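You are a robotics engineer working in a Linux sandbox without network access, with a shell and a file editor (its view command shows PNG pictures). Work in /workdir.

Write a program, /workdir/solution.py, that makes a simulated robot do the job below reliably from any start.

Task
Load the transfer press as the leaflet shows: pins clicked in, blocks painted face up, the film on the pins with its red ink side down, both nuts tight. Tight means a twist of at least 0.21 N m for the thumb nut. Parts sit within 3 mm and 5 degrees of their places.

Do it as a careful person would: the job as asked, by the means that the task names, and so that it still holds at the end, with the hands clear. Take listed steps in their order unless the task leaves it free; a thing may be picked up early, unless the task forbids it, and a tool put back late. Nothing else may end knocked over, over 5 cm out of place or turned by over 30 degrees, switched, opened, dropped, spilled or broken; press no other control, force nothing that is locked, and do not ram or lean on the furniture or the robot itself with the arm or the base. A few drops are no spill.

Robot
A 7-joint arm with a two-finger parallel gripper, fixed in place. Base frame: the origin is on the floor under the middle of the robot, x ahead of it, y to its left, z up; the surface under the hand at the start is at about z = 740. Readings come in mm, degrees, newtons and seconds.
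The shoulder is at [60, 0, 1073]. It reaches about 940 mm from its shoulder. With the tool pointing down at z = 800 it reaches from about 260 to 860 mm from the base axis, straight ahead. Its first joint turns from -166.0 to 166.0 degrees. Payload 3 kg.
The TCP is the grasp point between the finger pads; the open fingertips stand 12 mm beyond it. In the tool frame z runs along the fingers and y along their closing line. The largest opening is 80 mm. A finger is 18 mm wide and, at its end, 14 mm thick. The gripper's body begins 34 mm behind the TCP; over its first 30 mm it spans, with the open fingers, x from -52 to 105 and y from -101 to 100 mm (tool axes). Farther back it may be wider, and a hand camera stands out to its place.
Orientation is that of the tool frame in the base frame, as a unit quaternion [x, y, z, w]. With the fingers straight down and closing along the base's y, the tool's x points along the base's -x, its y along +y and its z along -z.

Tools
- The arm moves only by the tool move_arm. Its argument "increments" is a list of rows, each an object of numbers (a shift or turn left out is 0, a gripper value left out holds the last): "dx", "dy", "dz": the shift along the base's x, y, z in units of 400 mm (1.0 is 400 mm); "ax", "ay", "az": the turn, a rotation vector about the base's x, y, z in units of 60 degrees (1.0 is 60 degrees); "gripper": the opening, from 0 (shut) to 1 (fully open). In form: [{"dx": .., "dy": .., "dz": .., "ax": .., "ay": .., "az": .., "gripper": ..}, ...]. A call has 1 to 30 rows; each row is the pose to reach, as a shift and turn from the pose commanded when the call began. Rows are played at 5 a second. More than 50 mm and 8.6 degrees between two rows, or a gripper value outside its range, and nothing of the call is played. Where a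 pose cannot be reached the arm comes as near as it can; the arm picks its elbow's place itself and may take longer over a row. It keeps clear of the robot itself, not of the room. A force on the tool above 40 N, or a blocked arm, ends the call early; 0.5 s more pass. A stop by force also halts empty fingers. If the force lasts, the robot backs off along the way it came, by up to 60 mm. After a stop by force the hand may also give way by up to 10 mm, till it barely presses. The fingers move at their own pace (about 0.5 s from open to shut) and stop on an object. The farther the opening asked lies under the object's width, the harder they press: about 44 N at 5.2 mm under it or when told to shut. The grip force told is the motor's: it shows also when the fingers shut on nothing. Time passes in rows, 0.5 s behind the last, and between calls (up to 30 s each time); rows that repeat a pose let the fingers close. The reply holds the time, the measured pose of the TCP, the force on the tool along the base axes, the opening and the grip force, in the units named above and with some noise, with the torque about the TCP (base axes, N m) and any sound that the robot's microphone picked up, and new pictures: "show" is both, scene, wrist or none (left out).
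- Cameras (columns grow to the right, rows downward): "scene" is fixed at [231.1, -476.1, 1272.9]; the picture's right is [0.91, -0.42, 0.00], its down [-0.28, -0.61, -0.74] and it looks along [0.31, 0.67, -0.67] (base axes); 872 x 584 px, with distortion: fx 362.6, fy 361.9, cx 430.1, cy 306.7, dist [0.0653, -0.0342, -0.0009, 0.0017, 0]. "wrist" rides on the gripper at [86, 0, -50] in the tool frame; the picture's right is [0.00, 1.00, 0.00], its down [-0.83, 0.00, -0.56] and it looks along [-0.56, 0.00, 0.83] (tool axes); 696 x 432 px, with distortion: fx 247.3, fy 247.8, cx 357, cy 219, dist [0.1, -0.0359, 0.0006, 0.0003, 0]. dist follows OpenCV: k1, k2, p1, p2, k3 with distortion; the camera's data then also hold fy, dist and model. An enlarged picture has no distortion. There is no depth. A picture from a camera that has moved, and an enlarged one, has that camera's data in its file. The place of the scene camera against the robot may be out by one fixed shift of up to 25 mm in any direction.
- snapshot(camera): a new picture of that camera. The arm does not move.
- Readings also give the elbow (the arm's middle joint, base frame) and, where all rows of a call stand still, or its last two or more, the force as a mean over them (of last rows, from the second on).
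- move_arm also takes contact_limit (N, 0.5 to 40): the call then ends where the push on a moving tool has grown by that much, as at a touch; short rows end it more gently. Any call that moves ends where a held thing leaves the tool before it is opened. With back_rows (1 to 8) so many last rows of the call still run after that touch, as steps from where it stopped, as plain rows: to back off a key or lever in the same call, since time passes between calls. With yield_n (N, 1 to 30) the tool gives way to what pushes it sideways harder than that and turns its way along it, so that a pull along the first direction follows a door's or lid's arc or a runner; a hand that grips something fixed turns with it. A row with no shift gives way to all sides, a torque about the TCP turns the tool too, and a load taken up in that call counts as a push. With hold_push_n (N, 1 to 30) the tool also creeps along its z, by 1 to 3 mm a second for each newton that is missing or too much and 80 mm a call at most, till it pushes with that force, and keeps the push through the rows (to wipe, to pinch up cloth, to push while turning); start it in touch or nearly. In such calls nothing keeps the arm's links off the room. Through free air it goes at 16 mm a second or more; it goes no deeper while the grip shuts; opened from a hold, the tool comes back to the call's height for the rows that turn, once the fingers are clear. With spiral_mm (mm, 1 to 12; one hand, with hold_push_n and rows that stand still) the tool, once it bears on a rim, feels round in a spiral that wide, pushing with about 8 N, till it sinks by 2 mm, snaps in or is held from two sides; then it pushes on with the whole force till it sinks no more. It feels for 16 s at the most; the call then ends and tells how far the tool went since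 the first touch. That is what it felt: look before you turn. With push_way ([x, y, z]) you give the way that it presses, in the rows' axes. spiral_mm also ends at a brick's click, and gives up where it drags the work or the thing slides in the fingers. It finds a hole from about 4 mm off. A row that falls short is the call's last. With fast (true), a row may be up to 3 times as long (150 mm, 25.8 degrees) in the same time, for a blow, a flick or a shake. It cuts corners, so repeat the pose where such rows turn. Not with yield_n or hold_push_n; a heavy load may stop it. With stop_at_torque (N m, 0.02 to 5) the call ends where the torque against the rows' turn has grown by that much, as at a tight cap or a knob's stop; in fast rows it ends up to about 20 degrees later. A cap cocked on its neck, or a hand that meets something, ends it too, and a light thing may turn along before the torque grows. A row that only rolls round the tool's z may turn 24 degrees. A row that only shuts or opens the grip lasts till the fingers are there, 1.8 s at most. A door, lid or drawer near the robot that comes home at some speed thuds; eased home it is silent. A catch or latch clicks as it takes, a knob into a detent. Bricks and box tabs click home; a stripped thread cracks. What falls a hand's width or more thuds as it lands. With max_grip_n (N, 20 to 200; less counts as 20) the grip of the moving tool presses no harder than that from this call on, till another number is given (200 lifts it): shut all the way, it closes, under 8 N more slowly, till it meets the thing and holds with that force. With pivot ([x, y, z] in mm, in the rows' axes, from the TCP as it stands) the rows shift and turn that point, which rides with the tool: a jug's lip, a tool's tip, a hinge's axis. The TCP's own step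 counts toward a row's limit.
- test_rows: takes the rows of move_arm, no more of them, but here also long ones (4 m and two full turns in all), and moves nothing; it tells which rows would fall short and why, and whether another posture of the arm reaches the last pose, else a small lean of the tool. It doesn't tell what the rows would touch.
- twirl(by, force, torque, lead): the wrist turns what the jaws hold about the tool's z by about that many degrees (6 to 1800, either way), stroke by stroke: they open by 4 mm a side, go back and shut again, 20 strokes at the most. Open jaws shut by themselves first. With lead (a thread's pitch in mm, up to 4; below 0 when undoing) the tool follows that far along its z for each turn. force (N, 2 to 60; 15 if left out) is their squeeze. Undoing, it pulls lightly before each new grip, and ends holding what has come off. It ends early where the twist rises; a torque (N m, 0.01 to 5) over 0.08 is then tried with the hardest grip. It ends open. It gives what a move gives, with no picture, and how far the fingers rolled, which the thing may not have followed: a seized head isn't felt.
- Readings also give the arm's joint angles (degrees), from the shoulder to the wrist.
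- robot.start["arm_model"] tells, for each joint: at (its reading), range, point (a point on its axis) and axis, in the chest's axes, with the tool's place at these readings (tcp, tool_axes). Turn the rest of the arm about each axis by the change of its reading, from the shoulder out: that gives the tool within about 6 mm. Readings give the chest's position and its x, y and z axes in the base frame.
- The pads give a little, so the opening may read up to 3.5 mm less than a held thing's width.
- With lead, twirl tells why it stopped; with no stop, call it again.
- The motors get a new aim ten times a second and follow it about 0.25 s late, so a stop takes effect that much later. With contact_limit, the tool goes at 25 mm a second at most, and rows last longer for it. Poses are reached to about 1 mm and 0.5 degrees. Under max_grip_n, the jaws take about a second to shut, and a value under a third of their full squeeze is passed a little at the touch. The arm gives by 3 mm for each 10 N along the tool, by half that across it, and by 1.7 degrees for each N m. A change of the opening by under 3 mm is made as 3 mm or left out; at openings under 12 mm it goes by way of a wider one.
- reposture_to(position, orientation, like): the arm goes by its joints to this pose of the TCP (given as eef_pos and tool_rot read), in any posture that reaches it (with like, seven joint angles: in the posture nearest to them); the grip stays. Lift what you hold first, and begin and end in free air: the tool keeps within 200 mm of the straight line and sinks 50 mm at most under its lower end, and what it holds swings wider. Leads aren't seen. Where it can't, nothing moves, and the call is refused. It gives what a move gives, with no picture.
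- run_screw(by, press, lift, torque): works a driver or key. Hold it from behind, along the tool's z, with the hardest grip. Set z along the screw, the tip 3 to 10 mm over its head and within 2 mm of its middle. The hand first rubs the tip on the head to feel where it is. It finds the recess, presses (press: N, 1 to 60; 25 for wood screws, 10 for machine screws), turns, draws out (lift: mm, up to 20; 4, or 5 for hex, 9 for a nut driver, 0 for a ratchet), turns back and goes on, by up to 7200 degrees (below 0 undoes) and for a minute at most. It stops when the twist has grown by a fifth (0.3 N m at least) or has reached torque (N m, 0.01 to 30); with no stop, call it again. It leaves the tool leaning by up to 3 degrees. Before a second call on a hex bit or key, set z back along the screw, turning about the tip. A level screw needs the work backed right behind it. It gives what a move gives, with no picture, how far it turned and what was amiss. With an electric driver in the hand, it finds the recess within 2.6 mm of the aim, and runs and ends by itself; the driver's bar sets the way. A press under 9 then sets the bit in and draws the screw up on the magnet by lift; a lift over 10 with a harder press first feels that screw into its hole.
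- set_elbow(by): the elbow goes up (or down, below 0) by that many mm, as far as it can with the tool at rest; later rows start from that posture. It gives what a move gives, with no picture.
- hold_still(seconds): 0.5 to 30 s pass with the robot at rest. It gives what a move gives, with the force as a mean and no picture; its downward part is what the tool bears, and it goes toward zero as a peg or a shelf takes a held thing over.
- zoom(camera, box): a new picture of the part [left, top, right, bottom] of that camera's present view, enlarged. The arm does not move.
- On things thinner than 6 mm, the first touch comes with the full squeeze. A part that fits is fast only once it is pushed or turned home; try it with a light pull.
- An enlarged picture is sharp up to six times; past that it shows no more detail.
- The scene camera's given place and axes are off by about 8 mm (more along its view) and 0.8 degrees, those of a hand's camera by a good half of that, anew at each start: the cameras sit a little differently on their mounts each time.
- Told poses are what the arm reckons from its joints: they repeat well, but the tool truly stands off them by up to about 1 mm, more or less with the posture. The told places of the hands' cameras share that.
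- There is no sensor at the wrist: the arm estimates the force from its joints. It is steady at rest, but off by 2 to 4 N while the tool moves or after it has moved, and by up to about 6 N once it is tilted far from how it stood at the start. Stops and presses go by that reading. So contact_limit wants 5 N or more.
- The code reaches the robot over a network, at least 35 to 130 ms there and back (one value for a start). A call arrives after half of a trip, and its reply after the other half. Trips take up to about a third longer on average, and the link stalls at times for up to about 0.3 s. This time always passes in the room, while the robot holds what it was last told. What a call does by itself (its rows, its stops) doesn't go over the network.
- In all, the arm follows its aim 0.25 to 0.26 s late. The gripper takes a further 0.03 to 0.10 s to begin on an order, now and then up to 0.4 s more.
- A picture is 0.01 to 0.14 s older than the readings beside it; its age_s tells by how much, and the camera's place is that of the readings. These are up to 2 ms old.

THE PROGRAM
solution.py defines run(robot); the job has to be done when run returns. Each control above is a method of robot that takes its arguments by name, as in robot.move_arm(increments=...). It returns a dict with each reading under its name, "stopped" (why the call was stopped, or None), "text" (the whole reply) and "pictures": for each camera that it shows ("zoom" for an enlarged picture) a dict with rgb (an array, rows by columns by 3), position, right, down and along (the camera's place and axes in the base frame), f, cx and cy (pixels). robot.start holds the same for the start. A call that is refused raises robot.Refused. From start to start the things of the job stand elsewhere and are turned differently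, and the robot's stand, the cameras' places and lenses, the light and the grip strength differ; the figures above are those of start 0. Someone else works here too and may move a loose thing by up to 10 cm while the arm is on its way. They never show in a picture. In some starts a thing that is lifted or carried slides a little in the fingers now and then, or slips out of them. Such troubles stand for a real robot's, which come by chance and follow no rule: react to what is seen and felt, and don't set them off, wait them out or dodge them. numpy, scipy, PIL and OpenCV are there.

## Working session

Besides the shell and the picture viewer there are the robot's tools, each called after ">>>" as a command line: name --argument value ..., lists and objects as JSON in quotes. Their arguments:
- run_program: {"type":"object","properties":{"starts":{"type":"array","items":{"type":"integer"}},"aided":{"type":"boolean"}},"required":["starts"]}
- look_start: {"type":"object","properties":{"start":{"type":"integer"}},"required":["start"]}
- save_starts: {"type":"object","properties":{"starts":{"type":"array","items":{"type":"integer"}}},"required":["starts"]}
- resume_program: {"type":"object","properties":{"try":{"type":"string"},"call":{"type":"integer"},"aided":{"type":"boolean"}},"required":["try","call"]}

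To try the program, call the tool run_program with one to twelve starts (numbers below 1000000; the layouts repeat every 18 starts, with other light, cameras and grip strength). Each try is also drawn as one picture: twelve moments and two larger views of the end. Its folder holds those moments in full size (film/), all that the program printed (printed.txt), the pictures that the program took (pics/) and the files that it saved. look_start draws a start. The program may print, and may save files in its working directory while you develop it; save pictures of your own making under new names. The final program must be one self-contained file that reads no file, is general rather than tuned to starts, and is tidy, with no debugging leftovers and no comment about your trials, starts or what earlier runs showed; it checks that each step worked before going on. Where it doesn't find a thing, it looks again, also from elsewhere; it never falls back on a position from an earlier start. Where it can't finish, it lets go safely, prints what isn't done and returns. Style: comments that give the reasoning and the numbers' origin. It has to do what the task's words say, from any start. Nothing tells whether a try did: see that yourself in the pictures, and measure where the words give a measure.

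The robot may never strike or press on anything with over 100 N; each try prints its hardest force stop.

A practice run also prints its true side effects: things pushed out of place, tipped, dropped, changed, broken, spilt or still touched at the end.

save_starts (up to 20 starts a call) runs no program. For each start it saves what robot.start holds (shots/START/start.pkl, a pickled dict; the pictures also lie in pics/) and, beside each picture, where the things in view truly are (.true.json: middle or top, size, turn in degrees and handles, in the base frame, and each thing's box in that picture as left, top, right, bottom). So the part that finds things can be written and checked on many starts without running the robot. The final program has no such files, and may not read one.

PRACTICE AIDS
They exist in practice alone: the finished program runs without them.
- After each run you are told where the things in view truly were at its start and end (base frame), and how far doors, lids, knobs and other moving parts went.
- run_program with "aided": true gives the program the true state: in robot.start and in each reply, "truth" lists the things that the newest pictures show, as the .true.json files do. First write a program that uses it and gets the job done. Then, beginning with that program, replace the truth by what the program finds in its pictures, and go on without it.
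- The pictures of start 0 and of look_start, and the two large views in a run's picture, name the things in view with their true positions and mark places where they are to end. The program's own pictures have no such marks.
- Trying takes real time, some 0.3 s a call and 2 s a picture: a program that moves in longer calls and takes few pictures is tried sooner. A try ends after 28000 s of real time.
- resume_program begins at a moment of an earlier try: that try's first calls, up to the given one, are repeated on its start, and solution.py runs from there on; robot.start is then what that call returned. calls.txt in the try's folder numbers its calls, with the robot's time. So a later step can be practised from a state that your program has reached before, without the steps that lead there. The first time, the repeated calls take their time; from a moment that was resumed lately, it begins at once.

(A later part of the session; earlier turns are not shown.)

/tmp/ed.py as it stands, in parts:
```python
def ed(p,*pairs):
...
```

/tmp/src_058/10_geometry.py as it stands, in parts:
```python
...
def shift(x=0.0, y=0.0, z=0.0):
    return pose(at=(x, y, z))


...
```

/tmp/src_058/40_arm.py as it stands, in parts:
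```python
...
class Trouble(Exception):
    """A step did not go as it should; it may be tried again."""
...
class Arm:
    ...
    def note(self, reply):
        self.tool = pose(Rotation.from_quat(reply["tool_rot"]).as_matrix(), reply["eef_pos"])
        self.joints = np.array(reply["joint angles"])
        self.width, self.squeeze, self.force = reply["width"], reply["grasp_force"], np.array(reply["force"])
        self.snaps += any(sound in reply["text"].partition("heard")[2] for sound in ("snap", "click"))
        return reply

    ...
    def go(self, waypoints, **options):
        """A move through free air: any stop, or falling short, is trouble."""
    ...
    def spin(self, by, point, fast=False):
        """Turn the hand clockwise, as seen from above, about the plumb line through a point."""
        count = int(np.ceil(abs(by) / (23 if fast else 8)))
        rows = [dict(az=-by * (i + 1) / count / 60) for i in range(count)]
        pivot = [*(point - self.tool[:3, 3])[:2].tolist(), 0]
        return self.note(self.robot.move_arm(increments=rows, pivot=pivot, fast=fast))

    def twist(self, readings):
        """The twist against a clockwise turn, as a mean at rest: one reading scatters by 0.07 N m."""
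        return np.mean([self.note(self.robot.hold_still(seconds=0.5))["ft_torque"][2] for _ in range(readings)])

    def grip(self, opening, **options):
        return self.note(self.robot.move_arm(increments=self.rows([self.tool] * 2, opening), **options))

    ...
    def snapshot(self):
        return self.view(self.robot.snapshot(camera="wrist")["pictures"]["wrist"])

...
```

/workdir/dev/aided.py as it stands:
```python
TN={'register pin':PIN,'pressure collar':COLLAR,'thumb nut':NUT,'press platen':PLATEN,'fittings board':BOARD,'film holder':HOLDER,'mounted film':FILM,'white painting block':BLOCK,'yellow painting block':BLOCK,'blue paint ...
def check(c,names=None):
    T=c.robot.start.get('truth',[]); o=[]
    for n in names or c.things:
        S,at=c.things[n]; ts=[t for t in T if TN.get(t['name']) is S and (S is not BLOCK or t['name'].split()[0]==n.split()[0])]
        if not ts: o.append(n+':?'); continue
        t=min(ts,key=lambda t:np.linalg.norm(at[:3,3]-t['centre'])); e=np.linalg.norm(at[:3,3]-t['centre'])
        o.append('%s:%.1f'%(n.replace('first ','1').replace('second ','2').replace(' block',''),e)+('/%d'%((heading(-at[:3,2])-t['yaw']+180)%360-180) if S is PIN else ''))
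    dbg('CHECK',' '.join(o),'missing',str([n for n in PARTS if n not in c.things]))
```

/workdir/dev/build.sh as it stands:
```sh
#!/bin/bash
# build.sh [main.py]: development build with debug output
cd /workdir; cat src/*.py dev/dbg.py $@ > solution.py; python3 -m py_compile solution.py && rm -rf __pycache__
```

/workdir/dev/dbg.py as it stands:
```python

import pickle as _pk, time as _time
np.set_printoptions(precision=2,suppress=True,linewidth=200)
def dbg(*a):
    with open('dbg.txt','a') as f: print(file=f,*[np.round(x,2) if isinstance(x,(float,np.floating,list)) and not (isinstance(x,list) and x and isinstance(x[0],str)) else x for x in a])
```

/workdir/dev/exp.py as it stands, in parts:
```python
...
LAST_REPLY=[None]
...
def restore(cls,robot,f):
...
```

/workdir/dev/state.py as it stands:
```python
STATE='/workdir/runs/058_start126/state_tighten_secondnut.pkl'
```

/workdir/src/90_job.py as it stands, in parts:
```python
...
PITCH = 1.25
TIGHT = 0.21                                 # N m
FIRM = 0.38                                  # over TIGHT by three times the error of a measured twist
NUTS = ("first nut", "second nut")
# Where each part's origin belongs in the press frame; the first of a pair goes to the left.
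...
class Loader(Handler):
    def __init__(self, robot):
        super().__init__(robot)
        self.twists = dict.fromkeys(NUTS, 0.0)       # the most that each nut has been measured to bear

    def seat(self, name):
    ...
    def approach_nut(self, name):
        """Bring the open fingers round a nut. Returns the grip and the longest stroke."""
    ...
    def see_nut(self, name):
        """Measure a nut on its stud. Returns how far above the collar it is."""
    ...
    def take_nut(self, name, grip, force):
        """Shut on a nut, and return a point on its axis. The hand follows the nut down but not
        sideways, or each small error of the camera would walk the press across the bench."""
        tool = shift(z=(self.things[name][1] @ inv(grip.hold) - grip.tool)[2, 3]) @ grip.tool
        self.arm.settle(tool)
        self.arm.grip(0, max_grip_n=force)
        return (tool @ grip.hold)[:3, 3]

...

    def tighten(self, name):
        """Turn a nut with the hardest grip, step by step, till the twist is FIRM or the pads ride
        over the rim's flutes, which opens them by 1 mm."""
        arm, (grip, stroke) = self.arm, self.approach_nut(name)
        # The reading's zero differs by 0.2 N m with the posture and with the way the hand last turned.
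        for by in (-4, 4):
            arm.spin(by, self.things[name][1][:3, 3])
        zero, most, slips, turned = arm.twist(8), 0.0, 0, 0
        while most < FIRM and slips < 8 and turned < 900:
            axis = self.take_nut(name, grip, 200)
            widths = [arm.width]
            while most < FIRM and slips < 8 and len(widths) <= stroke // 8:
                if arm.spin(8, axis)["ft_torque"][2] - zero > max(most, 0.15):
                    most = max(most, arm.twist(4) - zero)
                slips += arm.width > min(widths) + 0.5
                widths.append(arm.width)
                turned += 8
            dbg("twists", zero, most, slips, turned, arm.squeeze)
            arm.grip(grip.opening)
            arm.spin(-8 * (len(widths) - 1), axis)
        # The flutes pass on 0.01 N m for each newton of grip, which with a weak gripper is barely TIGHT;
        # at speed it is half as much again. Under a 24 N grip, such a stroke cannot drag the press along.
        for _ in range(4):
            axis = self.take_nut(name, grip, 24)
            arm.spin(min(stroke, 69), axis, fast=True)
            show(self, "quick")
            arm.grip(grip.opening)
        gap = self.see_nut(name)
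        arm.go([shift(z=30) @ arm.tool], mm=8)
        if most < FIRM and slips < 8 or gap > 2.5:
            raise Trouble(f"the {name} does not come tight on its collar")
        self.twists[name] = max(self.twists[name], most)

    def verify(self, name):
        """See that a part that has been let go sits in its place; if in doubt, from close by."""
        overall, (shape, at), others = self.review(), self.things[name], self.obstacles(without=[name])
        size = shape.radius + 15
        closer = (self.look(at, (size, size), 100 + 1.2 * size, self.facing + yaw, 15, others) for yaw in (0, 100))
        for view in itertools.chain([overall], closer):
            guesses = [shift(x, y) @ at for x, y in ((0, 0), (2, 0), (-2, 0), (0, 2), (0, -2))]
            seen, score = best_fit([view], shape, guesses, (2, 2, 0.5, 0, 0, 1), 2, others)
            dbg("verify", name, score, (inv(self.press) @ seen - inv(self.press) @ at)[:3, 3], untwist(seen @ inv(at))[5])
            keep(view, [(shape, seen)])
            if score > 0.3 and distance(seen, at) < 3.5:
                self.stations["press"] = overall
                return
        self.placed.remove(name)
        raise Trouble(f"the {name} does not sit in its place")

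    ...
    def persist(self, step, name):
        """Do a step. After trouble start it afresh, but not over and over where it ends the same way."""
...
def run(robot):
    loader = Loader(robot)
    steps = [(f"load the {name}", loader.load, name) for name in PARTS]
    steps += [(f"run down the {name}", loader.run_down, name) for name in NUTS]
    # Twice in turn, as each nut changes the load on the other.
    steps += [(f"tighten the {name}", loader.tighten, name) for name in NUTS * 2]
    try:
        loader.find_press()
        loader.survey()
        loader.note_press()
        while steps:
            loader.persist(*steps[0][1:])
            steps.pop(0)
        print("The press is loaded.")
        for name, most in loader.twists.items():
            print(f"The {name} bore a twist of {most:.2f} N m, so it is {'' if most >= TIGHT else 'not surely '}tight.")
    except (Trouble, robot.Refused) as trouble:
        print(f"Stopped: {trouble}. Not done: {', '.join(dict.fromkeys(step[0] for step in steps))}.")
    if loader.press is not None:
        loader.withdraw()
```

```bash
cd /workdir && cat > dev/tq2.py <<'EOF'

def yaw_of(c,name):
    r=c.robot.snapshot(camera='wrist'); p=c.things[name][1][:3,3]
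    ts=[t for t in r.get('truth',[]) if 'nut' in t['name']]
    t=min(ts,key=lambda t:np.linalg.norm(p-t['centre']))
    return 'yaw %.2f z %.2f'%(t['yaw'],t['centre'][2])
def run(robot):
    try:
        c=restore(Loader,robot,STATE); arm=c.arm
        for name in NUTS[:1]:
            grip,stroke=c.approach_nut(name)
            dbg('start',yaw_of(c,name))
            for force in (24,200,200):
                for _ in range(4):
                    axis=c.take_nut(name,grip,force); g=arm.squeeze
                    r=arm.spin(min(stroke,69),axis,fast=True); arm.grip(grip.opening)
                    dbg('quick',force,g,r['ft_torque'][2],yaw_of(c,name))
            axis=c.take_nut(name,grip,200); arm.grip(grip.opening)
            for tq in (0.25,0.4):
                r=arm.note(c.robot.twirl(by=60,force=40,torque=tq,lead=1.25)); dbg(r['text'][-600:]); dbg('twirl',yaw_of(c,name))
            arm.grip(grip.opening); arm.go([shift(z=30)@arm.tool],mm=8)
    except Exception:
        import traceback; dbg(traceback.format_exc())
EOF
echo "STATE='/workdir/runs/058_start126/state_tighten_secondnut.pkl'" > dev/state.py; dev/build.sh dev/exp.py dev/aided.py dev/state.py dev/tq2.py; grep -h CHECKPOINT runs/058_start125/dbg.txt | tail -6; for r in runs/05[5-7]_start*; do echo -n "$r $(grep -h -m1 twists $r/dbg.txt 2>/dev/null| awk '{print $NF}'); "; done
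```

```text
CHECKPOINT run_down_firstnut call 824
CHECKPOINT run_down_secondnut call 917
CHECKPOINT tighten_firstnut call 1062
CHECKPOINT tighten_secondnut call 1263
CHECKPOINT tighten_firstnut call 1383
CHECKPOINT tighten_secondnut call 1477
runs/055_start100 ; runs/056_start100 ; runs/057_start103 ; runs/057_start104 ; runs/057_start105 ; runs/057_start106 ; runs/057_start107 ; runs/057_start108 ; runs/057_start109 ; runs/057_start110 ; runs/057_start111 ; runs/057_start112 ; runs/057_start113 ; runs/057_start114 ; 
```

>>> resume_program --try "058_start126" --call 1251 --aided true

```text
start 126: the program ran to its end; ended at 2072 s after 120 calls; force stops 0; side effects: none; picture: runs/063_start126/film.png
truly, at the start (base frame, mm): white painting block middle [476.0, 147.0, 749.0], turned -49.0 degrees; yellow painting block middle [686.0, 73.0, 749.0], turned 126.0 degrees; blue painting block middle [560.0, 72.0, 749.0], turned -131.0 degrees; pressure collar middle [337.0, 309.0, 761.0], turned 133.0 degrees; pressure collar middle [221.0, 318.0, 745.0], turned -65.0 degrees; mounted film middle [384.0, 467.0, 823.0], turned -41.0 degrees; press platen middle [757.0, 3.0, 761.0], turned 50.0 degrees; register pin middle [251.0, 442.0, 747.0], turned -149.0 degrees; thumb nut middle [312.0, 248.0, 748.0], turned -166.0 degrees; register pin middle [198.0, 409.0, 747.0], turned -131.0 degrees; thumb nut middle [467.0, 207.0, 748.0], turned -62.0 degrees
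truly, at the end (base frame, mm): pressure collar middle [469.0, 334.0, 823.0], turned -34.0 degrees; pressure collar middle [633.0, 160.0, 823.0], turned 48.0 degrees; mounted film middle [547.0, 244.0, 799.0], turned -46.0 degrees; press platen middle [551.0, 249.0, 821.0], turned -47.0 degrees; thumb nut middle [632.0, 160.0, 836.0], turned 61.0 degrees; register pin middle [557.0, 322.0, 788.0], turned -149.0 degrees; thumb nut middle [470.0, 335.0, 836.0], turned 103.0 degrees; transfer press middle [559.0, 255.0, 789.0], turned -47.0 degrees; film holder middle [383.0, 465.0, 756.0], turned -41.0 degrees; fittings board middle [314.0, 356.0, 748.0], turned -44.0 degrees; leaflet middle [687.0, 376.0, 873.0], turned -45.0 degrees
```

```bash
cd /workdir && cut -c1-700 runs/063_start126/dbg.txt | grep -v "^ *pic" | tail -50
```

```text
review 0.45 [ 0.96  0.09 -0.05  0.01]
stance first nut [-122.23  -13.59  102.07   57.73    0.      0.     -1.  ] 240
nut 0.93 [-120.15  -11.5    95.46]
start yaw 103.00 z 836.00
quick 24 26.0 0.01 yaw 103.00 z 836.00
quick 24 26.6 -0.28 yaw 103.00 z 836.00
quick 24 26.0 0.02 yaw 103.00 z 836.00
quick 24 26.0 0.03 yaw 103.00 z 836.00
quick 200 25.6 0.16 yaw 103.00 z 836.00
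quick 200 26.5 0.08 yaw 103.00 z 836.00
quick 200 26.0 0.2 yaw 103.00 z 836.00
quick 200 25.6 0.14 yaw 103.00 z 836.00
quick 200 25.7 0.11 yaw 103.00 z 836.00
quick 200 26.1 0.1 yaw 103.00 z 836.00
quick 200 25.3 0.28 yaw 103.00 z 836.00
quick 200 26.0 0.17 yaw 103.00 z 836.00
STOP call 115 twirl the twist at the wrist rose to the torque asked for tcp [472.5 335.1 841.9] J [  23.   20.   15.  131.  -11.   30. -131.] F [-0.3 -0.7 -1.5]
clock: 2057.2
eef_pos: [472.5, 335.1, 841.9]
tool_rot: [1.0, -0.016, 0.002, 0.0]
force: [-0.3, -0.7, -1.5]
mean force: [-0.21, -0.58, -1.57]
ft_torque: [-0.23, -0.12, 0.1]
width: 48.7
grasp_force: 0.1
joint angles: [23.1, 20.3, 15.1, 131.1, -10.7, 29.6, -131.4]
elbow: [221.1, 92.0, 1341.9]
chest position: [-0.0, 0.0, 1073.1]
chest axes: [[1.0, 0.0, 0.0], [0.0, 1.0, 0.0], [0.0, 0.0, 1.0]]
fingers rolled: 2.0
strokes: 2
stopped: the twist at the wrist rose to the torque asked for
twirl yaw 103.00 z 836.00
STOP call 117 twirl the twist at the wrist rose to the torque asked for tcp [472.7 334.9 841.8] J [  23.   20.   15.  131.  -11.   30. -130.] F [ 0.4 -0.3 -2.2]
clock: 2069.3
eef_pos: [472.7, 334.9, 841.8]
tool_rot: [1.0, -0.027, 0.002, 0.0]
force: [0.4, -0.3, -2.2]
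mean force: [0.6, -0.28, -2.3]
ft_torque: [-0.22, -0.12, 0.18]
width: 47.7
grasp_force: 0.2
joint angles: [22.8, 20.3, 15.4, 131.1, -11.0, 29.6, -130.1]
elbow: [221.1, 92.0, 1341.9]
chest position: [-0.0, 0.0, 1073.1]
chest axes: [[1.0, 0.0, 0.0], [0.0, 1.0, 0.0], [0.0, 0.0, 1.0]]
fingers rolled: 1.0
strokes: 2
stopped: the twist at the wrist rose to the torque asked for
twirl yaw 103.00 z 836.00
```

```bash
cd /workdir && cat > dev/tq2.py <<'EOF'

def yaw_of(c,name):
    r=c.robot.snapshot(camera='wrist'); p=c.things[name][1][:3,3]
    ts=[t for t in r.get('truth',[]) if 'nut' in t['name']]
    t=min(ts,key=lambda t:np.linalg.norm(p-t['centre']))
    return 'yaw %.2f z %.2f'%(t['yaw'],t['centre'][2])
def run(robot):
    try:
        c=restore(Loader,robot,STATE); arm=c.arm
        for name in NUTS:
            grip,stroke=c.approach_nut(name)
            dbg('start',yaw_of(c,name))
            for tq in (0.25,0.25,0.3,0.3,0.4,0.4,0.5,0.5,0.7,1.0):
                axis=c.take_nut(name,grip,200); arm.grip(grip.opening); t0=LAST_REPLY[0]['clock']
                r=arm.note(c.robot.twirl(by=60,force=40,torque=tq,lead=1.25)); dbg('twirl',tq,'%.1fs'%(r['clock']-t0),r['text'].split('fingers rolled')[-1].replace('\n',' ')[:130],yaw_of(c,name))
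            arm.grip(grip.opening); arm.go([shift(z=30)@arm.tool],mm=8)
    except Exception:
        import traceback; dbg(traceback.format_exc())
EOF
dev/build.sh dev/exp.py dev/aided.py dev/state.py dev/tq2.py
```

```text
(no output)
```

>>> resume_program --try "058_start126" --call 1251 --aided true

```text
start 126: the program ran to its end; ended at 2279 s after 188 calls; force stops 0; side effects: none; picture: runs/064_start126/film.png
truly, at the start (base frame, mm): white painting block middle [476.0, 147.0, 749.0], turned -49.0 degrees; yellow painting block middle [686.0, 73.0, 749.0], turned 126.0 degrees; blue painting block middle [560.0, 72.0, 749.0], turned -131.0 degrees; pressure collar middle [337.0, 309.0, 761.0], turned 133.0 degrees; pressure collar middle [221.0, 318.0, 745.0], turned -65.0 degrees; mounted film middle [384.0, 467.0, 823.0], turned -41.0 degrees; press platen middle [757.0, 3.0, 761.0], turned 50.0 degrees; register pin middle [251.0, 442.0, 747.0], turned -149.0 degrees; thumb nut middle [312.0, 248.0, 748.0], turned -166.0 degrees; register pin middle [198.0, 409.0, 747.0], turned -131.0 degrees; thumb nut middle [467.0, 207.0, 748.0], turned -62.0 degrees
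truly, at the end (base frame, mm): pressure collar middle [473.0, 333.0, 823.0], turned -34.0 degrees; pressure collar middle [637.0, 160.0, 823.0], turned 49.0 degrees; mounted film middle [551.0, 243.0, 799.0], turned -46.0 degrees; press platen middle [555.0, 248.0, 821.0], turned -47.0 degrees; register pin middle [629.0, 248.0, 788.0], turned -140.0 degrees; thumb nut middle [637.0, 160.0, 836.0], turned 61.0 degrees; register pin middle [561.0, 321.0, 788.0], turned -149.0 degrees; thumb nut middle [474.0, 334.0, 836.0], turned 103.0 degrees; transfer press middle [563.0, 254.0, 789.0], turned -47.0 degrees; leaflet middle [687.0, 376.0, 873.0], turned -45.0 degrees; fittings board middle [314.0, 356.0, 748.0], turned -44.0 degrees; film holder middle [383.0, 465.0, 756.0], turned -41.0 degrees
truly, parts that move: brown mailer left inner wall turns from 90 (shut) to 0 (open) degrees: -0 at the start, -0 to -0 on the way, -0 at the end; brown mailer left wall top turns from 90 (shut) to 0 (open) degrees: -0 at the start, -0 to -0 on the way, -0 at the end; brown mailer left outer wall turns from 90 (shut) to 0 (open) degrees: -0 at the start, -0 to -0 on the way, -0 at the end; brown mailer left back ear turns from 90 (shut) to 0 (open) degrees: 0 at the start, 0 to 0 on the way, 0 at the end; brown mailer left front ear turns from 90 (shut) to 0 (open) degrees: -0 at the start, -0 to -0 on the way, -0 at the end
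```

```bash
cd /workdir && cut -c1-300 runs/064_start126/dbg.txt | grep -v "^ *pic\|^STOP" | tail -50
```

```text
review 0.5 [ 3.41 -0.86  0.06 -1.56]
stance first nut [-122.23  -13.59  102.07   59.29    0.      0.     -1.  ] 240
nut 0.94 [-122.27  -13.87   95.63]
start yaw 103.00 z 836.00
twirl 0.25 12.0s : 2.0 strokes: 2 stopped: the twist at the wrist rose to the torque asked for yaw 103.00 z 836.00
twirl 0.25 12.0s : 1.0 strokes: 2 stopped: the twist at the wrist rose to the torque asked for yaw 103.00 z 836.00
twirl 0.3 11.0s : 1.0 strokes: 2 stopped: the twist at the wrist rose to the torque asked for yaw 103.00 z 836.00
twirl 0.3 12.4s : 1.0 strokes: 2 stopped: the twist at the wrist rose to the torque asked for yaw 103.00 z 836.00
twirl 0.4 12.4s : 2.0 strokes: 2 stopped: the twist at the wrist rose to the torque asked for yaw 103.00 z 836.00
twirl 0.4 16.2s : 60.0 strokes: 3 yaw 103.00 z 836.00
twirl 0.5 6.4s : 60.0 strokes: 1 yaw 103.00 z 836.00
twirl 0.5 6.9s : 60.0 strokes: 1 yaw 103.00 z 836.00
twirl 0.7 6.7s : 60.0 strokes: 1 yaw 103.00 z 836.00
twirl 1.0 5.8s : 60.0 strokes: 1 yaw 103.00 z 836.00
elbow [ 27.1  15.9  11.4 131.2  -5.3  33.3 -89.4]
review 0.48 [-0.86 -0.78  0.07  0.1 ]
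stance second nut [118.12 -14.71 101.78  35.19   0.     0.    -1.  ] 240
nut 0.94 [115.72 -11.5   95.57]
start yaw 61.00 z 836.00
twirl 0.25 11.7s : 2.0 strokes: 2 stopped: the twist at the wrist rose to the torque asked for yaw 61.00 z 836.00
twirl 0.25 11.4s : 1.0 strokes: 2 stopped: the twist at the wrist rose to the torque asked for yaw 61.00 z 836.00
twirl 0.3 11.2s : 2.0 strokes: 2 stopped: the twist at the wrist rose to the torque asked for yaw 61.00 z 836.00
twirl 0.3 11.4s : 1.0 strokes: 2 stopped: the twist at the wrist rose to the torque asked for yaw 61.00 z 836.00
twirl 0.4 11.1s : 2.0 strokes: 2 stopped: the twist at the wrist rose to the torque asked for yaw 62.00 z 836.00
twirl 0.4 7.5s : 60.0 strokes: 1 yaw 61.00 z 836.00
twirl 0.5 7.2s : 60.0 strokes: 1 yaw 61.00 z 836.00
twirl 0.5 7.9s : 60.0 strokes: 1 yaw 61.00 z 836.00
twirl 0.7 7.0s : 60.0 strokes: 1 yaw 61.00 z 836.00
twirl 1.0 5.8s : 60.0 strokes: 1 yaw 61.00 z 836.00
```

```bash
cd /workdir && cat > dev/tq2.py <<'EOF'

def yaw_of(c,name):
    r=c.robot.snapshot(camera='wrist'); p=c.things[name][1][:3,3]
    ts=[t for t in r.get('truth',[]) if 'nut' in t['name']]
    t=min(ts,key=lambda t:np.linalg.norm(p-t['centre']))
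    return 'yaw %.0f z %.0f'%(t['yaw'],t['centre'][2])
def slow(c,name,grip,stroke,force,n):
    arm=c.arm; slips=0; turned=0
    while slips<n and turned<900:
        axis=c.take_nut(name,grip,force); widths=[arm.width]
        while slips<n and len(widths)<=stroke//8:
            arm.spin(8,axis); slips+=arm.width>min(widths)+0.5; widths.append(arm.width); turned+=8
        g=arm.squeeze; arm.grip(grip.opening); arm.spin(-8*(len(widths)-1),axis)
    dbg(name,'slow',force,'g',g,'turned',turned,yaw_of(c,name))
def quick(c,name,grip,stroke,force,n):
    arm=c.arm; o=[]
    for _ in range(n):
        axis=c.take_nut(name,grip,force); g=arm.squeeze
        arm.spin(min(stroke,69),axis,fast=True); arm.grip(grip.opening); o.append(yaw_of(c,name))
    dbg(name,'quick',force,g,str(o))
def curve(c,name,grip,force):
    arm=c.arm; axis=c.take_nut(name,grip,force); o=[]
    for _ in range(20):
        r=arm.spin(3,axis); o.append('%.2f/%.2f(%.1f)'%(r['ft_torque'][2],arm.twist(6),arm.width))
    arm.grip(grip.opening); arm.spin(-60,axis); f=[]
    for _ in range(8):
        r=arm.spin(7,axis); f.append('%.2f/%.2f'%(r['ft_torque'][2],arm.twist(6)))
    arm.spin(-56,axis)
    dbg(name,'curve',force,' '.join(o)); dbg('   free',' '.join(f),yaw_of(c,name))
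def run(robot):
    try:
        c=restore(Loader,robot,STATE); arm=c.arm
        for name in NUTS:
            grip,stroke=c.approach_nut(name); dbg('start',yaw_of(c,name))
            if name==NUTS[0]:
                for tq in (0.1,0.15,0.25):
                    c.take_nut(name,grip,200); arm.grip(grip.opening)
                    r=arm.note(c.robot.twirl(by=20,force=40,torque=tq,lead=1.25)); dbg('twirl',tq,r['text'].split('fingers rolled')[-1].replace('\n',' ')[:130],yaw_of(c,name))
            slow(c,name,grip,stroke,20,8); arm.go([shift(z=30)@arm.tool],mm=8)
        name=NUTS[0]; grip,stroke=c.approach_nut(name)
        slow(c,name,grip,stroke,20,8); quick(c,name,grip,stroke,20,4); 
        for f in (24,28,32,36,200): slow(c,name,grip,stroke,f,6)
        curve(c,name,grip,200); curve(c,name,grip,20)
        arm.go([shift(z=30)@arm.tool],mm=8)
        name=NUTS[1]; grip,stroke=c.approach_nut(name)
        for f in (20,24,28,32,36,200): slow(c,name,grip,stroke,f,6)
        quick(c,name,grip,stroke,24,3); quick(c,name,grip,stroke,30,3); quick(c,name,grip,stroke,200,3)
        arm.go([shift(z=30)@arm.tool],mm=8)
    except Exception:
        import traceback; dbg(traceback.format_exc())
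EOF
echo "STATE='/workdir/runs/058_start125/state_run_down_secondnut.pkl'" > dev/state.py; dev/build.sh dev/exp.py dev/aided.py dev/state.py dev/tq2.py
```

```text
(no output)
```

>>> resume_program --try "058_start125" --call 917 --aided true

```text
start 125: the program ran to its end; ended at 2927 s after 901 calls; force stops 0; side effects: none; picture: runs/065_start125/film.png
truly, at the start (base frame, mm): white painting block middle [566.0, 3.0, 749.0], turned 153.0 degrees; yellow painting block middle [472.0, 82.0, 749.0], turned 70.0 degrees; blue painting block middle [370.0, 158.0, 749.0], turned -66.0 degrees; pressure collar middle [428.0, 158.0, 745.0], turned 88.0 degrees; pressure collar middle [329.0, 216.0, 745.0], turned -110.0 degrees; mounted film middle [357.0, 427.0, 823.0], turned -45.0 degrees; press platen middle [792.0, 76.0, 761.0], turned 52.0 degrees; register pin middle [407.0, 495.0, 747.0], turned 157.0 degrees; thumb nut middle [312.0, 291.0, 764.0], turned -97.0 degrees; register pin middle [354.0, 261.0, 747.0], turned 6.0 degrees; thumb nut middle [238.0, 419.0, 755.0], turned -138.0 degrees; film holder middle [355.0, 425.0, 756.0], turned -45.0 degrees; fittings board middle [274.0, 326.0, 748.0], turned -48.0 degrees
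truly, at the end (base frame, mm): pressure collar middle [606.0, 127.0, 823.0], turned 27.0 degrees; mounted film middle [520.0, 209.0, 799.0], turned -46.0 degrees; press platen middle [524.0, 213.0, 821.0], turned -46.0 degrees; register pin middle [598.0, 215.0, 788.0], turned 107.0 degrees; thumb nut middle [441.0, 299.0, 836.0], turned 86.0 degrees; register pin middle [528.0, 287.0, 788.0], turned 47.0 degrees; thumb nut middle [606.0, 128.0, 836.0], turned -151.0 degrees; transfer press middle [532.0, 221.0, 789.0], turned -46.0 degrees; leaflet middle [652.0, 341.0, 873.0], turned -45.0 degrees; brown mailer left back ear middle [880.0, -107.0, 741.0], turned to 0.0 degrees (shut 90.0, open 0.0); fittings board middle [274.0, 326.0, 748.0], turned -48.0 degrees; film holder middle [356.0, 426.0, 756.0], turned -44.0 degrees
truly, parts that move: brown mailer left inner wall turns from 90 (shut) to 0 (open) degrees: -0 at the start, -0 to -0 on the way, -0 at the end; brown mailer left wall top turns from 90 (shut) to 0 (open) degrees: -0 at the start, -0 to -0 on the way, -0 at the end; brown mailer left outer wall turns from 90 (shut) to 0 (open) degrees: -0 at the start, -0 to -0 on the way, -0 at the end; brown mailer left back ear turns from 90 (shut) to 0 (open) degrees: 0 at the start, 0 to 0 on the way, 0 at the end; brown mailer left front ear turns from 90 (shut) to 0 (open) degrees: -0 at the start, -0 to -0 on the way, -0 at the end
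```

```bash
cd /workdir; cut -c1-520 runs/065_start125/dbg.txt | grep -v "^ *pic\|^STOP\|^review\|^stance\|^elbow" | tail -50
```

```text
nut 0.95 [-120.86  -12.35   96.41]
start yaw -26 z 836
twirl 0.1 : 20.0 strokes: 1 yaw -47 z 836
twirl 0.15 : 20.0 strokes: 1 yaw -67 z 836
twirl 0.25 : 20.0 strokes: 1 yaw -85 z 836
first nut slow 20 g 21.8 turned 288 yaw 87 z 836
nut 0.94 [116.84 -10.67  96.42]
start yaw 93 z 836
second nut slow 20 g 20.6 turned 288 yaw -117 z 836
nut 0.94 [-121.51  -12.18   95.69]
first nut slow 20 g 20.0 turned 96 yaw 87 z 836
first nut quick 20 19.6 ['yaw 86 z 836', 'yaw 86 z 836', 'yaw 86 z 836', 'yaw 86 z 836']
first nut slow 24 g 25.8 turned 72 yaw 86 z 836
first nut slow 28 g 21.5 turned 56 yaw 86 z 836
first nut slow 32 g 34.2 turned 104 yaw 86 z 836
first nut slow 36 g 38.8 turned 56 yaw 86 z 836
first nut slow 200 g 39.1 turned 56 yaw 86 z 836
first nut curve 200 0.37/0.12(30.5) 0.43/0.21(30.8) 0.38/0.08(31.1) 0.31/0.09(31.4) 0.37/0.04(31.4) 0.19/-0.00(31.4) 0.11/-0.18(31.4) -0.09/-0.21(31.1) -0.13/-0.35(30.8) -0.01/-0.28(30.5) 0.24/0.09(30.5) 0.42/0.15(30.8) 0.41/0.15(31.1) 0.19/-0.04(31.4) 0.12/-0.05(31.4) 0.18/-0.03(31.4) 0.20/-0.04(31.4) 0.08/-0.10(31.1) -0.03/-0.21(30.8) 0.08/-0.15(30.5)
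   free -0.12/-0.13 -0.07/-0.06 -0.05/-0.05 -0.07/-0.07 -0.07/-0.06 0.00/0.00 -0.16/-0.17 -0.16/-0.13 yaw 86 z 836
first nut curve 20 0.24/0.14(30.8) 0.12/0.00(31.1) -0.05/-0.14(31.4) 0.15/-0.06(31.4) 0.03/0.02(31.6) 0.01/-0.01(31.6) -0.05/-0.07(31.4) 0.03/-0.05(31.4) 0.01/-0.11(31.1) -0.05/-0.18(30.8) 0.12/0.07(30.8) 0.28/0.07(31.1) 0.18/0.07(31.4) 0.08/-0.06(31.6) 0.02/-0.15(31.6) -0.10/-0.19(31.6) -0.10/-0.11(31.4) 0.05/-0.10(31.4) -0.11/-0.17(31.1) 0.01/-0.02(30.8)
   free 0.14/0.13 -0.02/-0.02 -0.16/-0.16 -0.10/-0.10 -0.01/-0.02 -0.01/-0.01 -0.10/-0.10 -0.01/-0.02 yaw 87 z 836
nut 0.94 [116.14 -10.53  95.7 ]
second nut slow 20 g 22.4 turned 72 yaw -118 z 836
second nut slow 24 g 21.9 turned 88 yaw -125 z 836
second nut slow 28 g 23.2 turned 64 yaw -127 z 836
second nut slow 32 g 31.1 turned 96 yaw -134 z 836
second nut slow 36 g 38.4 turned 88 yaw -151 z 836
second nut slow 200 g 38.9 turned 112 yaw -151 z 836
second nut quick 24 22.4 ['yaw -151 z 836', 'yaw -151 z 836', 'yaw -151 z 836']
second nut quick 30 26.7 ['yaw -151 z 836', 'yaw -151 z 836', 'yaw -152 z 836']
second nut quick 200 39.1 ['yaw -151 z 836', 'yaw -151 z 836', 'yaw -151 z 836']
```

```bash
cd /workdir && python3 - <<'EOF'
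s=open('dev/tq2.py').read()
s=s[:s.index('def run(robot):')]+'''def ladder(c,name,grip,tqs):
    arm=c.arm
    for tq in tqs:
        c.take_nut(name,grip,200); arm.grip(grip.opening)
        r=arm.note(c.robot.twirl(by=45,force=40,torque=tq,lead=1.25)); dbg('twirl',tq,r['text'].split('fingers rolled')[-1].replace('\\n',' ')[:90],yaw_of(c,name))
def run(robot):
    try:
        c=restore(Loader,robot,STATE); arm=c.arm
        name=NUTS[0]; grip,stroke=c.approach_nut(name); slow(c,name,grip,stroke,20,8); arm.go([shift(z=30)@arm.tool],mm=8)
        name=NUTS[1]; grip,stroke=c.approach_nut(name)
        slow(c,name,grip,stroke,20,8); slow(c,name,grip,stroke,20,8)
        ladder(c,name,grip,(0.21,0.24))
        quick(c,name,grip,stroke,20,4)
        ladder(c,name,grip,(0.27,0.3,0.33,0.36,0.4,0.45,0.5,0.6))
        arm.grip(grip.opening); arm.go([shift(z=30)@arm.tool],mm=8)
    except Exception:
        import traceback; dbg(traceback.format_exc())
'''
open('dev/tq2.py','w').write(s)
EOF
dev/build.sh dev/exp.py dev/aided.py dev/state.py dev/tq2.py; cat dev/state.py
```

```text
STATE='/workdir/runs/058_start125/state_run_down_secondnut.pkl'
```

>>> resume_program --try "058_start125" --call 917 --aided true

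```text
start 125: the program ran to its end; ended at 2296 s after 271 calls; force stops 0; side effects: none; picture: runs/066_start125/film.png
truly, at the start (base frame, mm): white painting block middle [566.0, 3.0, 749.0], turned 153.0 degrees; yellow painting block middle [472.0, 82.0, 749.0], turned 70.0 degrees; blue painting block middle [370.0, 158.0, 749.0], turned -66.0 degrees; pressure collar middle [428.0, 158.0, 745.0], turned 88.0 degrees; pressure collar middle [329.0, 216.0, 745.0], turned -110.0 degrees; mounted film middle [357.0, 427.0, 823.0], turned -45.0 degrees; press platen middle [792.0, 76.0, 761.0], turned 52.0 degrees; register pin middle [407.0, 495.0, 747.0], turned 157.0 degrees; thumb nut middle [312.0, 291.0, 764.0], turned -97.0 degrees; register pin middle [354.0, 261.0, 747.0], turned 6.0 degrees; thumb nut middle [238.0, 419.0, 755.0], turned -138.0 degrees; film holder middle [355.0, 425.0, 756.0], turned -45.0 degrees; fittings board middle [274.0, 326.0, 748.0], turned -48.0 degrees
truly, at the end (base frame, mm): pressure collar middle [443.0, 298.0, 823.0], turned 14.0 degrees; pressure collar middle [610.0, 129.0, 823.0], turned 27.0 degrees; mounted film middle [523.0, 210.0, 799.0], turned -45.0 degrees; press platen middle [527.0, 214.0, 821.0], turned -45.0 degrees; register pin middle [601.0, 217.0, 788.0], turned 108.0 degrees; thumb nut middle [442.0, 298.0, 836.0], turned 86.0 degrees; register pin middle [530.0, 288.0, 788.0], turned 48.0 degrees; thumb nut middle [610.0, 129.0, 836.0], turned -151.0 degrees; transfer press middle [534.0, 222.0, 789.0], turned -45.0 degrees; leaflet middle [652.0, 341.0, 873.0], turned -45.0 degrees; brown mailer left outer wall middle [817.0, -155.0, 741.0], turned to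 -0.0 degrees (shut 90.0, open 0.0); brown mailer left back ear middle [880.0, -107.0, 741.0], turned to 0.0 degrees (shut 90.0, open 0.0); fittings board middle [274.0, 326.0, 748.0], turned -48.0 degrees; film holder middle [356.0, 426.0, 756.0], turned -44.0 degrees
truly, parts that move: brown mailer left inner wall turns from 90 (shut) to 0 (open) degrees: -0 at the start, -0 to -0 on the way, -0 at the end; brown mailer left outer wall turns from 90 (shut) to 0 (open) degrees: -0 at the start, -0 to -0 on the way, -0 at the end; brown mailer left back ear turns from 90 (shut) to 0 (open) degrees: 0 at the start, 0 to 0 on the way, 0 at the end
```

```bash
cd /workdir; cut -c1-300 runs/066_start125/dbg.txt | grep -v "^ *pic\|^STOP\|^review\|^stance\|^elbow" | tail -30
```

```text
nut 0.94 [-120.8   -12.3    96.41]
first nut slow 20 g 21.9 turned 376 yaw 86 z 836
nut 0.94 [116.86 -10.75  96.37]
second nut slow 20 g 20.2 turned 328 yaw -123 z 836
second nut slow 20 g 21.6 turned 112 yaw -125 z 836
twirl 0.21 : 1.0 strokes: 2 stopped: the twist at the wrist rose to the torque asked for yaw -126 z 836
twirl 0.24 : 1.0 strokes: 2 stopped: the twist at the wrist rose to the torque asked for yaw -127 z 836
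second nut quick 20 19.3 ['yaw -133 z 836', 'yaw -136 z 836', 'yaw -139 z 836', 'yaw -142 z 836']
twirl 0.27 : 1.0 strokes: 2 stopped: the twist at the wrist rose to the torque asked for yaw -146 z 836
twirl 0.3 : 1.0 strokes: 2 stopped: the twist at the wrist rose to the torque asked for yaw -149 z 836
twirl 0.33 : 1.0 strokes: 2 stopped: the twist at the wrist rose to the torque asked for yaw -150 z 836
twirl 0.36 : 1.0 strokes: 2 stopped: the twist at the wrist rose to the torque asked for yaw -150 z 836
twirl 0.4 : 1.0 strokes: 2 stopped: the twist at the wrist rose to the torque asked for yaw -151 z 836
twirl 0.45 : 1.0 strokes: 2 stopped: the twist at the wrist rose to the torque asked for yaw -151 z 836
twirl 0.5 : 1.0 strokes: 2 stopped: the twist at the wrist rose to the torque asked for yaw -151 z 836
twirl 0.6 : 45.0 strokes: 2 yaw -151 z 836
```

```bash
cd /workdir && cp -r src /tmp/src_066 && cat /tmp/ed.py && python3 - <<'EOF'
exec(open('/tmp/ed.py').read())
s=open('src/90_job.py').read()
a=s.index('    def tighten(self, name):'); b=s.index('    def verify(self, name):')
s=s[:a]+'''    def tighten(self, name):
        """Turn a nut till the pads ride over the rim's flutes, which opens them by 1 mm. They pass on about
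        0.013 N m for each newton of grip, so 36 N give twice the twist asked for and spare the thread."""
        arm, (grip, stroke) = self.arm, self.approach_nut(name)
        slips = turned = 0
        while slips < 8 and turned < 900:
            axis = self.take_nut(name, grip, 36)
            widths = [arm.width]
            while slips < 8 and len(widths) <= stroke // 8:
                arm.spin(8, axis)
                slips += arm.width > min(widths) + 0.5
                widths.append(arm.width)
                turned += 8
            dbg("twists", slips, turned, arm.squeeze)
            arm.grip(grip.opening)
            arm.spin(-8 * (len(widths) - 1), axis)
        # A weak gripper gets little beyond TIGHT that way, but at speed the pads knock the nut further.
        # Under a 24 N grip, such a stroke cannot drag the press along.
        self.twists[name] = 0
        for twist in (0.35, 0.3, 0.25, TIGHT):
            for _ in range(4):
                axis = self.take_nut(name, grip, 24)
                arm.spin(min(stroke, 69), axis, fast=True)
                arm.grip(grip.opening)
            if self.bears(name, grip, stroke, twist):
                self.twists[name] = twist
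                break
        gap = self.see_nut(name)
        arm.go([shift(z=30) @ arm.tool], mm=8)
        if slips < 8 or gap > 2.5:
            raise Trouble(f"the {name} does not come tight on its collar")

    def bears(self, name, grip, stroke, twist):
        """Whether the wrist feels a nut bear that twist. The flutes are 30 degrees apart."""
        self.take_nut(name, grip, 200)
        reply = self.arm.note(self.robot.twirl(by=min(stroke, 36), force=40, torque=twist, lead=PITCH))
        dbg("bears", twist, reply["text"].split("fingers rolled")[-1].replace("\\n", " ")[:100], self.arm.width)
        self.arm.grip(grip.opening)
        return "torque asked for" in (reply["stopped"] or "")

'''+s[b:]
s=s.replace('''FIRM = 0.38                                  # over TIGHT by three times the error of a measured twist
''','')
s=s.replace('''        self.twists = dict.fromkeys(NUTS, 0.0)       # the most that each nut has been measured to bear
''','''        self.twists = {}                     # what each nut has been measured to bear
''')
s=s.replace('''        for name, most in loader.twists.items():
            print(f"The {name} bore a twist of {most:.2f} N m, so it is {'' if most >= TIGHT else 'not surely '}tight.")
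''','''        for name, twist in loader.twists.items():
            print(f"The {name} bears a twist of {twist} N m." if twist else f"The {name} is not surely tight.")
''')
open('src/90_job.py','w').write(s)
s=open('src/40_arm.py').read()
a=s.index('    def twist(self, readings):'); b=s.index('    def grip(self, opening')
open('src/40_arm.py','w').write(s[:a]+s[b:])
EOF
grep -n "\.twist(\|FIRM" src/*.py; cat dev/dt.sh; cat dev/drop.py | head -50; grep -l "stance.*nut.* 0\.[1-9]" runs/05*/dbg.txt | head; grep -h "^stance" runs/05[0-8]*/dbg.txt | awk '{print $NF}' | sort -n | uniq -c
```

```text
def ed(p,*pairs):
    p='/workdir/'+p; s=open(p).read()
    for a,b in zip(pairs[::2],pairs[1::2]):
        if isinstance(a,tuple):
            i=s.index(a[0]); j=s.index(a[1],i) if a[1] else len(s); s=s[:i]+b+s[j:]
        else:
            assert s.count(a)==1,(s.count(a),a); s=s.replace(a,b)
    open(p,'w').write(s)
#!/bin/bash
# dt.sh state call drops last [extra]
cd /workdir; echo "STATE='/workdir/runs/$1.pkl'; CALL=$2; DROPS=$3; LAST='$4'; $5" > dev/state.py; dev/build.sh dev/exp.py dev/aided.py dev/state.py dev/drop.py; date
_if=identify_fallen; NF=[0]
def identify_fallen(views,guesses,reach,shape,known):
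    ds=[]
    for v in views:
        d=dict(v.__dict__); d['image']=np.clip(d['image']+.5,0,255).astype('u1'); d['blockers']=list(d['blockers']); d['before']=None; ds.append(d)
    _pk.dump((ds,guesses,reach,sname(shape),list(known)),open('fallen_%d.pkl'%NF[0],'wb')); dbg('   fallen file',NF[0]); NF[0]+=1
    return _if(views,guesses,reach,shape,known)
class Dropper(Counted):
    def arm_drops(s,c,drops): s.c=c; s.due={n:list(v) for n,v in drops.items()}
    def move_arm(s,**a):
        call=Counted.__getattr__(s,'move_arm'); c=s.__dict__.get('c'); rows=a['increments']
        if c is None or not c.held or not s.__dict__.get('due',{}).get(c.held.name) or len(a)>1 or rows[0]==rows[-1] and len(rows)>1: return call(**a)
        n=c.held.name; due=s.due[n]
        if isinstance(due[0],float):
            xs=[apply(inv(c.press),c.arm.tool[:3,3]+400*np.array([r['dx'],r['dy'],r['dz']]))[0] for r in rows]; x0=apply(inv(c.press),c.arm.tool[:3,3])[0]
            ks=[i for i,x in enumerate(xs) if (x-due[0])*(x0-due[0])<0]
            if not ks or distance(c.bound.goal,c.seat(n))>20: return call(**a)
            due[0]=ks[0]
        if due[0]>=len(rows): due[0]-=len(rows); return call(**a)
        k=due.pop(0); g=min(1,(c.arm.width+12)/80)
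        rows=[dict(r) for r in rows[:k+1]]; rows+=[dict(rows[-1],gripper=g)]*4
        call(increments=rows); r=call(increments=[dict(gripper=0)]*2); Counted.__getattr__(s,'hold_still')(seconds=2)
        key={'pin':'pin','collar':'collar','nut':'nut','block':n.split()[0]}.get(n.split()[-1],n); key='mounted' if n=='film' else key
        snap=Counted.__getattr__(s,'snapshot')(camera='scene')
        T=[(apply(inv(c.bench),t['centre']).round().tolist(),round((t['yaw']-heading(c.bench[:3,0])+180)%360-180)) for t in snap.get('truth',[]) if key in t['name']]
        v=c.scene_view(patch(c.press,330,220,40)); cv2.imwrite('drop%d.jpg'%s.n,draw(v,[])[...,::-1])
        dbg('DROP',n,'call',s.n,'true',str(T)); c.arm.note(r); _cp(c,'drop%d'%s.n); r['stopped']='dev drop'; return r
def _cp(c,tag):
    (name,_,hold)=c.held; h=dict(c.hints); lost_at=c.arm.tool@hold
    c.hints=dict(h,**{name:[lost_at]+[plan.goal for plan in (c.taken,c.bound) if np.linalg.norm((plan.goal-lost_at)[:2,3])<25]}); checkpoint(c,tag); c.hints=h
def run(robot):
    global T0; T0=_time.time()
    try:
        if 'STATE' in globals(): c=restore(Loader,robot,STATE); c.robot.__class__=Dropper; c.robot.n+=CALL
        else:
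            c=Loader(Dropper(robot)); c.find_press(); c.survey(); c.note_press(); check(c); checkpoint(c,'survey')
        c.robot.arm_drops(c,DROPS)
        class Quit(Exception): pass
        def nosurvey(): raise Quit('survey wanted')
        c.survey=nosurvey
        if 'drop' in globals().get('STATE',''): c.recover(); c.review()
        for name in PARTS:
            if name in c.placed or name in globals().get('SKIP',()): continue
            try: c.persist(c.load,name); dbg('DONE',name,'real %.0f'%(_time.time()-T0)); checkpoint(c,'load_'+name.replace(' ',''))
            except (Trouble,Quit) as t:
                dbg('FAILED',name,str(t)); break
            if name==LAST: break
    except Exception:
        import traceback; dbg(traceback.format_exc()); raise
runs/058_start122/dbg.txt
      1 108
      1 120
      1 132
     51 240
```

```bash
cd /workdir && cat > dev/tq3.py <<'EOF'

def yaw_of(c,name):
    r=c.robot.snapshot(camera='wrist'); p=c.things[name][1][:3,3]
    ts=[t for t in r.get('truth',[]) if 'nut' in t['name']]
    t=min(ts,key=lambda t:np.linalg.norm(p-t['centre']))
    return 'yaw %.0f z %.0f'%(t['yaw'],t['centre'][2])
def run(robot):
    try:
        c=restore(Loader,robot,STATE); arm=c.arm
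        if WEAK:
            tn=c.take_nut; c.take_nut=lambda name,grip,force: tn(name,grip,20 if force<100 else force)
        b=c.bears
        def bears(name,*a):
            dbg('before',yaw_of(c,name)); r=b(name,*a); dbg('after',yaw_of(c,name),'roll',arm.joints[6]); return r
        c.bears=bears
        for name in NUTS*ROUNDS:
            c.persist(c.tighten,name); dbg('DONE',name,str(c.twists),LAST_REPLY[0]['clock'])
    except Exception:
        import traceback; dbg(traceback.format_exc())
EOF
echo "STATE='/workdir/runs/058_start126/state_tighten_secondnut.pkl'; WEAK=0; ROUNDS=1" > dev/state.py; dev/build.sh dev/exp.py dev/aided.py dev/state.py dev/tq3.py
```

```text
(no output)
```

>>> resume_program --try "058_start126" --call 1251 --aided true

```text
start 126: the program ran to its end; ended at 2158 s after 177 calls; force stops 0; side effects: none; picture: runs/067_start126/film.png
truly, at the start (base frame, mm): white painting block middle [476.0, 147.0, 749.0], turned -49.0 degrees; yellow painting block middle [686.0, 73.0, 749.0], turned 126.0 degrees; blue painting block middle [560.0, 72.0, 749.0], turned -131.0 degrees; pressure collar middle [337.0, 309.0, 761.0], turned 133.0 degrees; pressure collar middle [221.0, 318.0, 745.0], turned -65.0 degrees; mounted film middle [384.0, 467.0, 823.0], turned -41.0 degrees; press platen middle [757.0, 3.0, 761.0], turned 50.0 degrees; register pin middle [251.0, 442.0, 747.0], turned -149.0 degrees; thumb nut middle [312.0, 248.0, 748.0], turned -166.0 degrees; register pin middle [198.0, 409.0, 747.0], turned -131.0 degrees; thumb nut middle [467.0, 207.0, 748.0], turned -62.0 degrees
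truly, at the end (base frame, mm): pressure collar middle [471.0, 335.0, 823.0], turned -35.0 degrees; pressure collar middle [632.0, 159.0, 823.0], turned 48.0 degrees; mounted film middle [548.0, 244.0, 799.0], turned -47.0 degrees; press platen middle [552.0, 248.0, 821.0], turned -48.0 degrees; register pin middle [626.0, 247.0, 788.0], turned -141.0 degrees; thumb nut middle [632.0, 159.0, 836.0], turned 60.0 degrees; register pin middle [559.0, 321.0, 788.0], turned -149.0 degrees; thumb nut middle [471.0, 335.0, 836.0], turned 102.0 degrees; transfer press middle [560.0, 255.0, 789.0], turned -48.0 degrees; leaflet middle [687.0, 376.0, 873.0], turned -45.0 degrees; fittings board middle [314.0, 356.0, 748.0], turned -44.0 degrees; film holder middle [383.0, 465.0, 756.0], turned -41.0 degrees
truly, parts that move: brown mailer left inner wall turns from 90 (shut) to 0 (open) degrees: -0 at the start, -0 to -0 on the way, -0 at the end; brown mailer left wall top turns from 90 (shut) to 0 (open) degrees: -0 at the start, -0 to -0 on the way, -0 at the end; brown mailer left outer wall turns from 90 (shut) to 0 (open) degrees: -0 at the start, -0 to -0 on the way, -0 at the end; brown mailer left back ear turns from 90 (shut) to 0 (open) degrees: 0 at the start, 0 to 0 on the way, 0 at the end; brown mailer left front ear turns from 90 (shut) to 0 (open) degrees: -0 at the start, -0 to -0 on the way, -0 at the end
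```

```bash
cd /workdir; cut -c1-200 runs/067_start126/dbg.txt | grep -v "^ *pic\|^STOP\|^review\|^elbow" | tail -30; echo "STATE='/workdir/runs/058_start125/state_run_down_secondnut.pkl'; WEAK=1; ROUNDS=2" > dev/state.py; dev/build.sh dev/exp.py dev/aided.py dev/state.py dev/tq3.py
```

```text
stance first nut [-122.23  -13.59  102.07   59.3     0.      0.     -1.  ] 240
nut 0.94 [-122.34  -13.89   95.64]
twists 8 120 26.2
before yaw 103 z 836
bears 0.35 : 36.0 strokes: 2 48.4
after yaw 103 z 836 roll -111.8
before yaw 103 z 836
bears 0.3 : 2.0 strokes: 2 stopped: the twist at the wrist rose to the torque asked for 48.7
after yaw 103 z 836 roll -128.8
nut 0.95 [-125.44  -16.49   95.64]
DONE first nut {'first nut': 0.3} 2057.0
stance second nut [118.12 -14.71 101.78  35.3    0.     0.    -1.  ] 240
nut 0.95 [112.71 -14.52  95.56]
twists 8 104 26.4
before yaw 60 z 836
bears 0.35 : 2.0 strokes: 2 stopped: the twist at the wrist rose to the torque asked for 47.7
after yaw 60 z 836 roll -141.0
nut 0.94 [113.39 -16.23  95.86]
DONE second nut {'first nut': 0.3, 'second nut': 0.35} 2158.1
```

>>> resume_program --try "058_start125" --call 917 --aided true

```text
start 125: the program ran to its end; ended at 2395 s after 356 calls; force stops 0; side effects: none; picture: runs/068_start125/film.png
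truly, at the start (base frame, mm): white painting block middle [566.0, 3.0, 749.0], turned 153.0 degrees; yellow painting block middle [472.0, 82.0, 749.0], turned 70.0 degrees; blue painting block middle [370.0, 158.0, 749.0], turned -66.0 degrees; pressure collar middle [428.0, 158.0, 745.0], turned 88.0 degrees; pressure collar middle [329.0, 216.0, 745.0], turned -110.0 degrees; mounted film middle [357.0, 427.0, 823.0], turned -45.0 degrees; press platen middle [792.0, 76.0, 761.0], turned 52.0 degrees; register pin middle [407.0, 495.0, 747.0], turned 157.0 degrees; thumb nut middle [312.0, 291.0, 764.0], turned -97.0 degrees; register pin middle [354.0, 261.0, 747.0], turned 6.0 degrees; thumb nut middle [238.0, 419.0, 755.0], turned -138.0 degrees; film holder middle [355.0, 425.0, 756.0], turned -45.0 degrees; fittings board middle [274.0, 326.0, 748.0], turned -48.0 degrees
truly, at the end (base frame, mm): pressure collar middle [439.0, 298.0, 823.0], turned 14.0 degrees; pressure collar middle [605.0, 128.0, 823.0], turned 27.0 degrees; mounted film middle [518.0, 209.0, 799.0], turned -45.0 degrees; press platen middle [522.0, 213.0, 821.0], turned -46.0 degrees; register pin middle [596.0, 216.0, 788.0], turned 108.0 degrees; thumb nut middle [438.0, 298.0, 836.0], turned 76.0 degrees; register pin middle [526.0, 288.0, 788.0], turned 47.0 degrees; thumb nut middle [605.0, 128.0, 836.0], turned -137.0 degrees; transfer press middle [529.0, 221.0, 789.0], turned -46.0 degrees; leaflet middle [652.0, 341.0, 873.0], turned -45.0 degrees; brown mailer left outer wall middle [817.0, -155.0, 741.0], turned to -0.0 degrees (shut 90.0, open 0.0); brown mailer left back ear middle [880.0, -107.0, 741.0], turned to 0.0 degrees (shut 90.0, open 0.0); fittings board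 middle [274.0, 326.0, 748.0], turned -48.0 degrees; film holder middle [356.0, 426.0, 756.0], turned -44.0 degrees
truly, parts that move: brown mailer left inner wall turns from 90 (shut) to 0 (open) degrees: -0 at the start, -0 to -0 on the way, -0 at the end; brown mailer left outer wall turns from 90 (shut) to 0 (open) degrees: -0 at the start, -0 to -0 on the way, -0 at the end; brown mailer left back ear turns from 90 (shut) to 0 (open) degrees: 0 at the start, 0 to 0 on the way, 0 at the end
```

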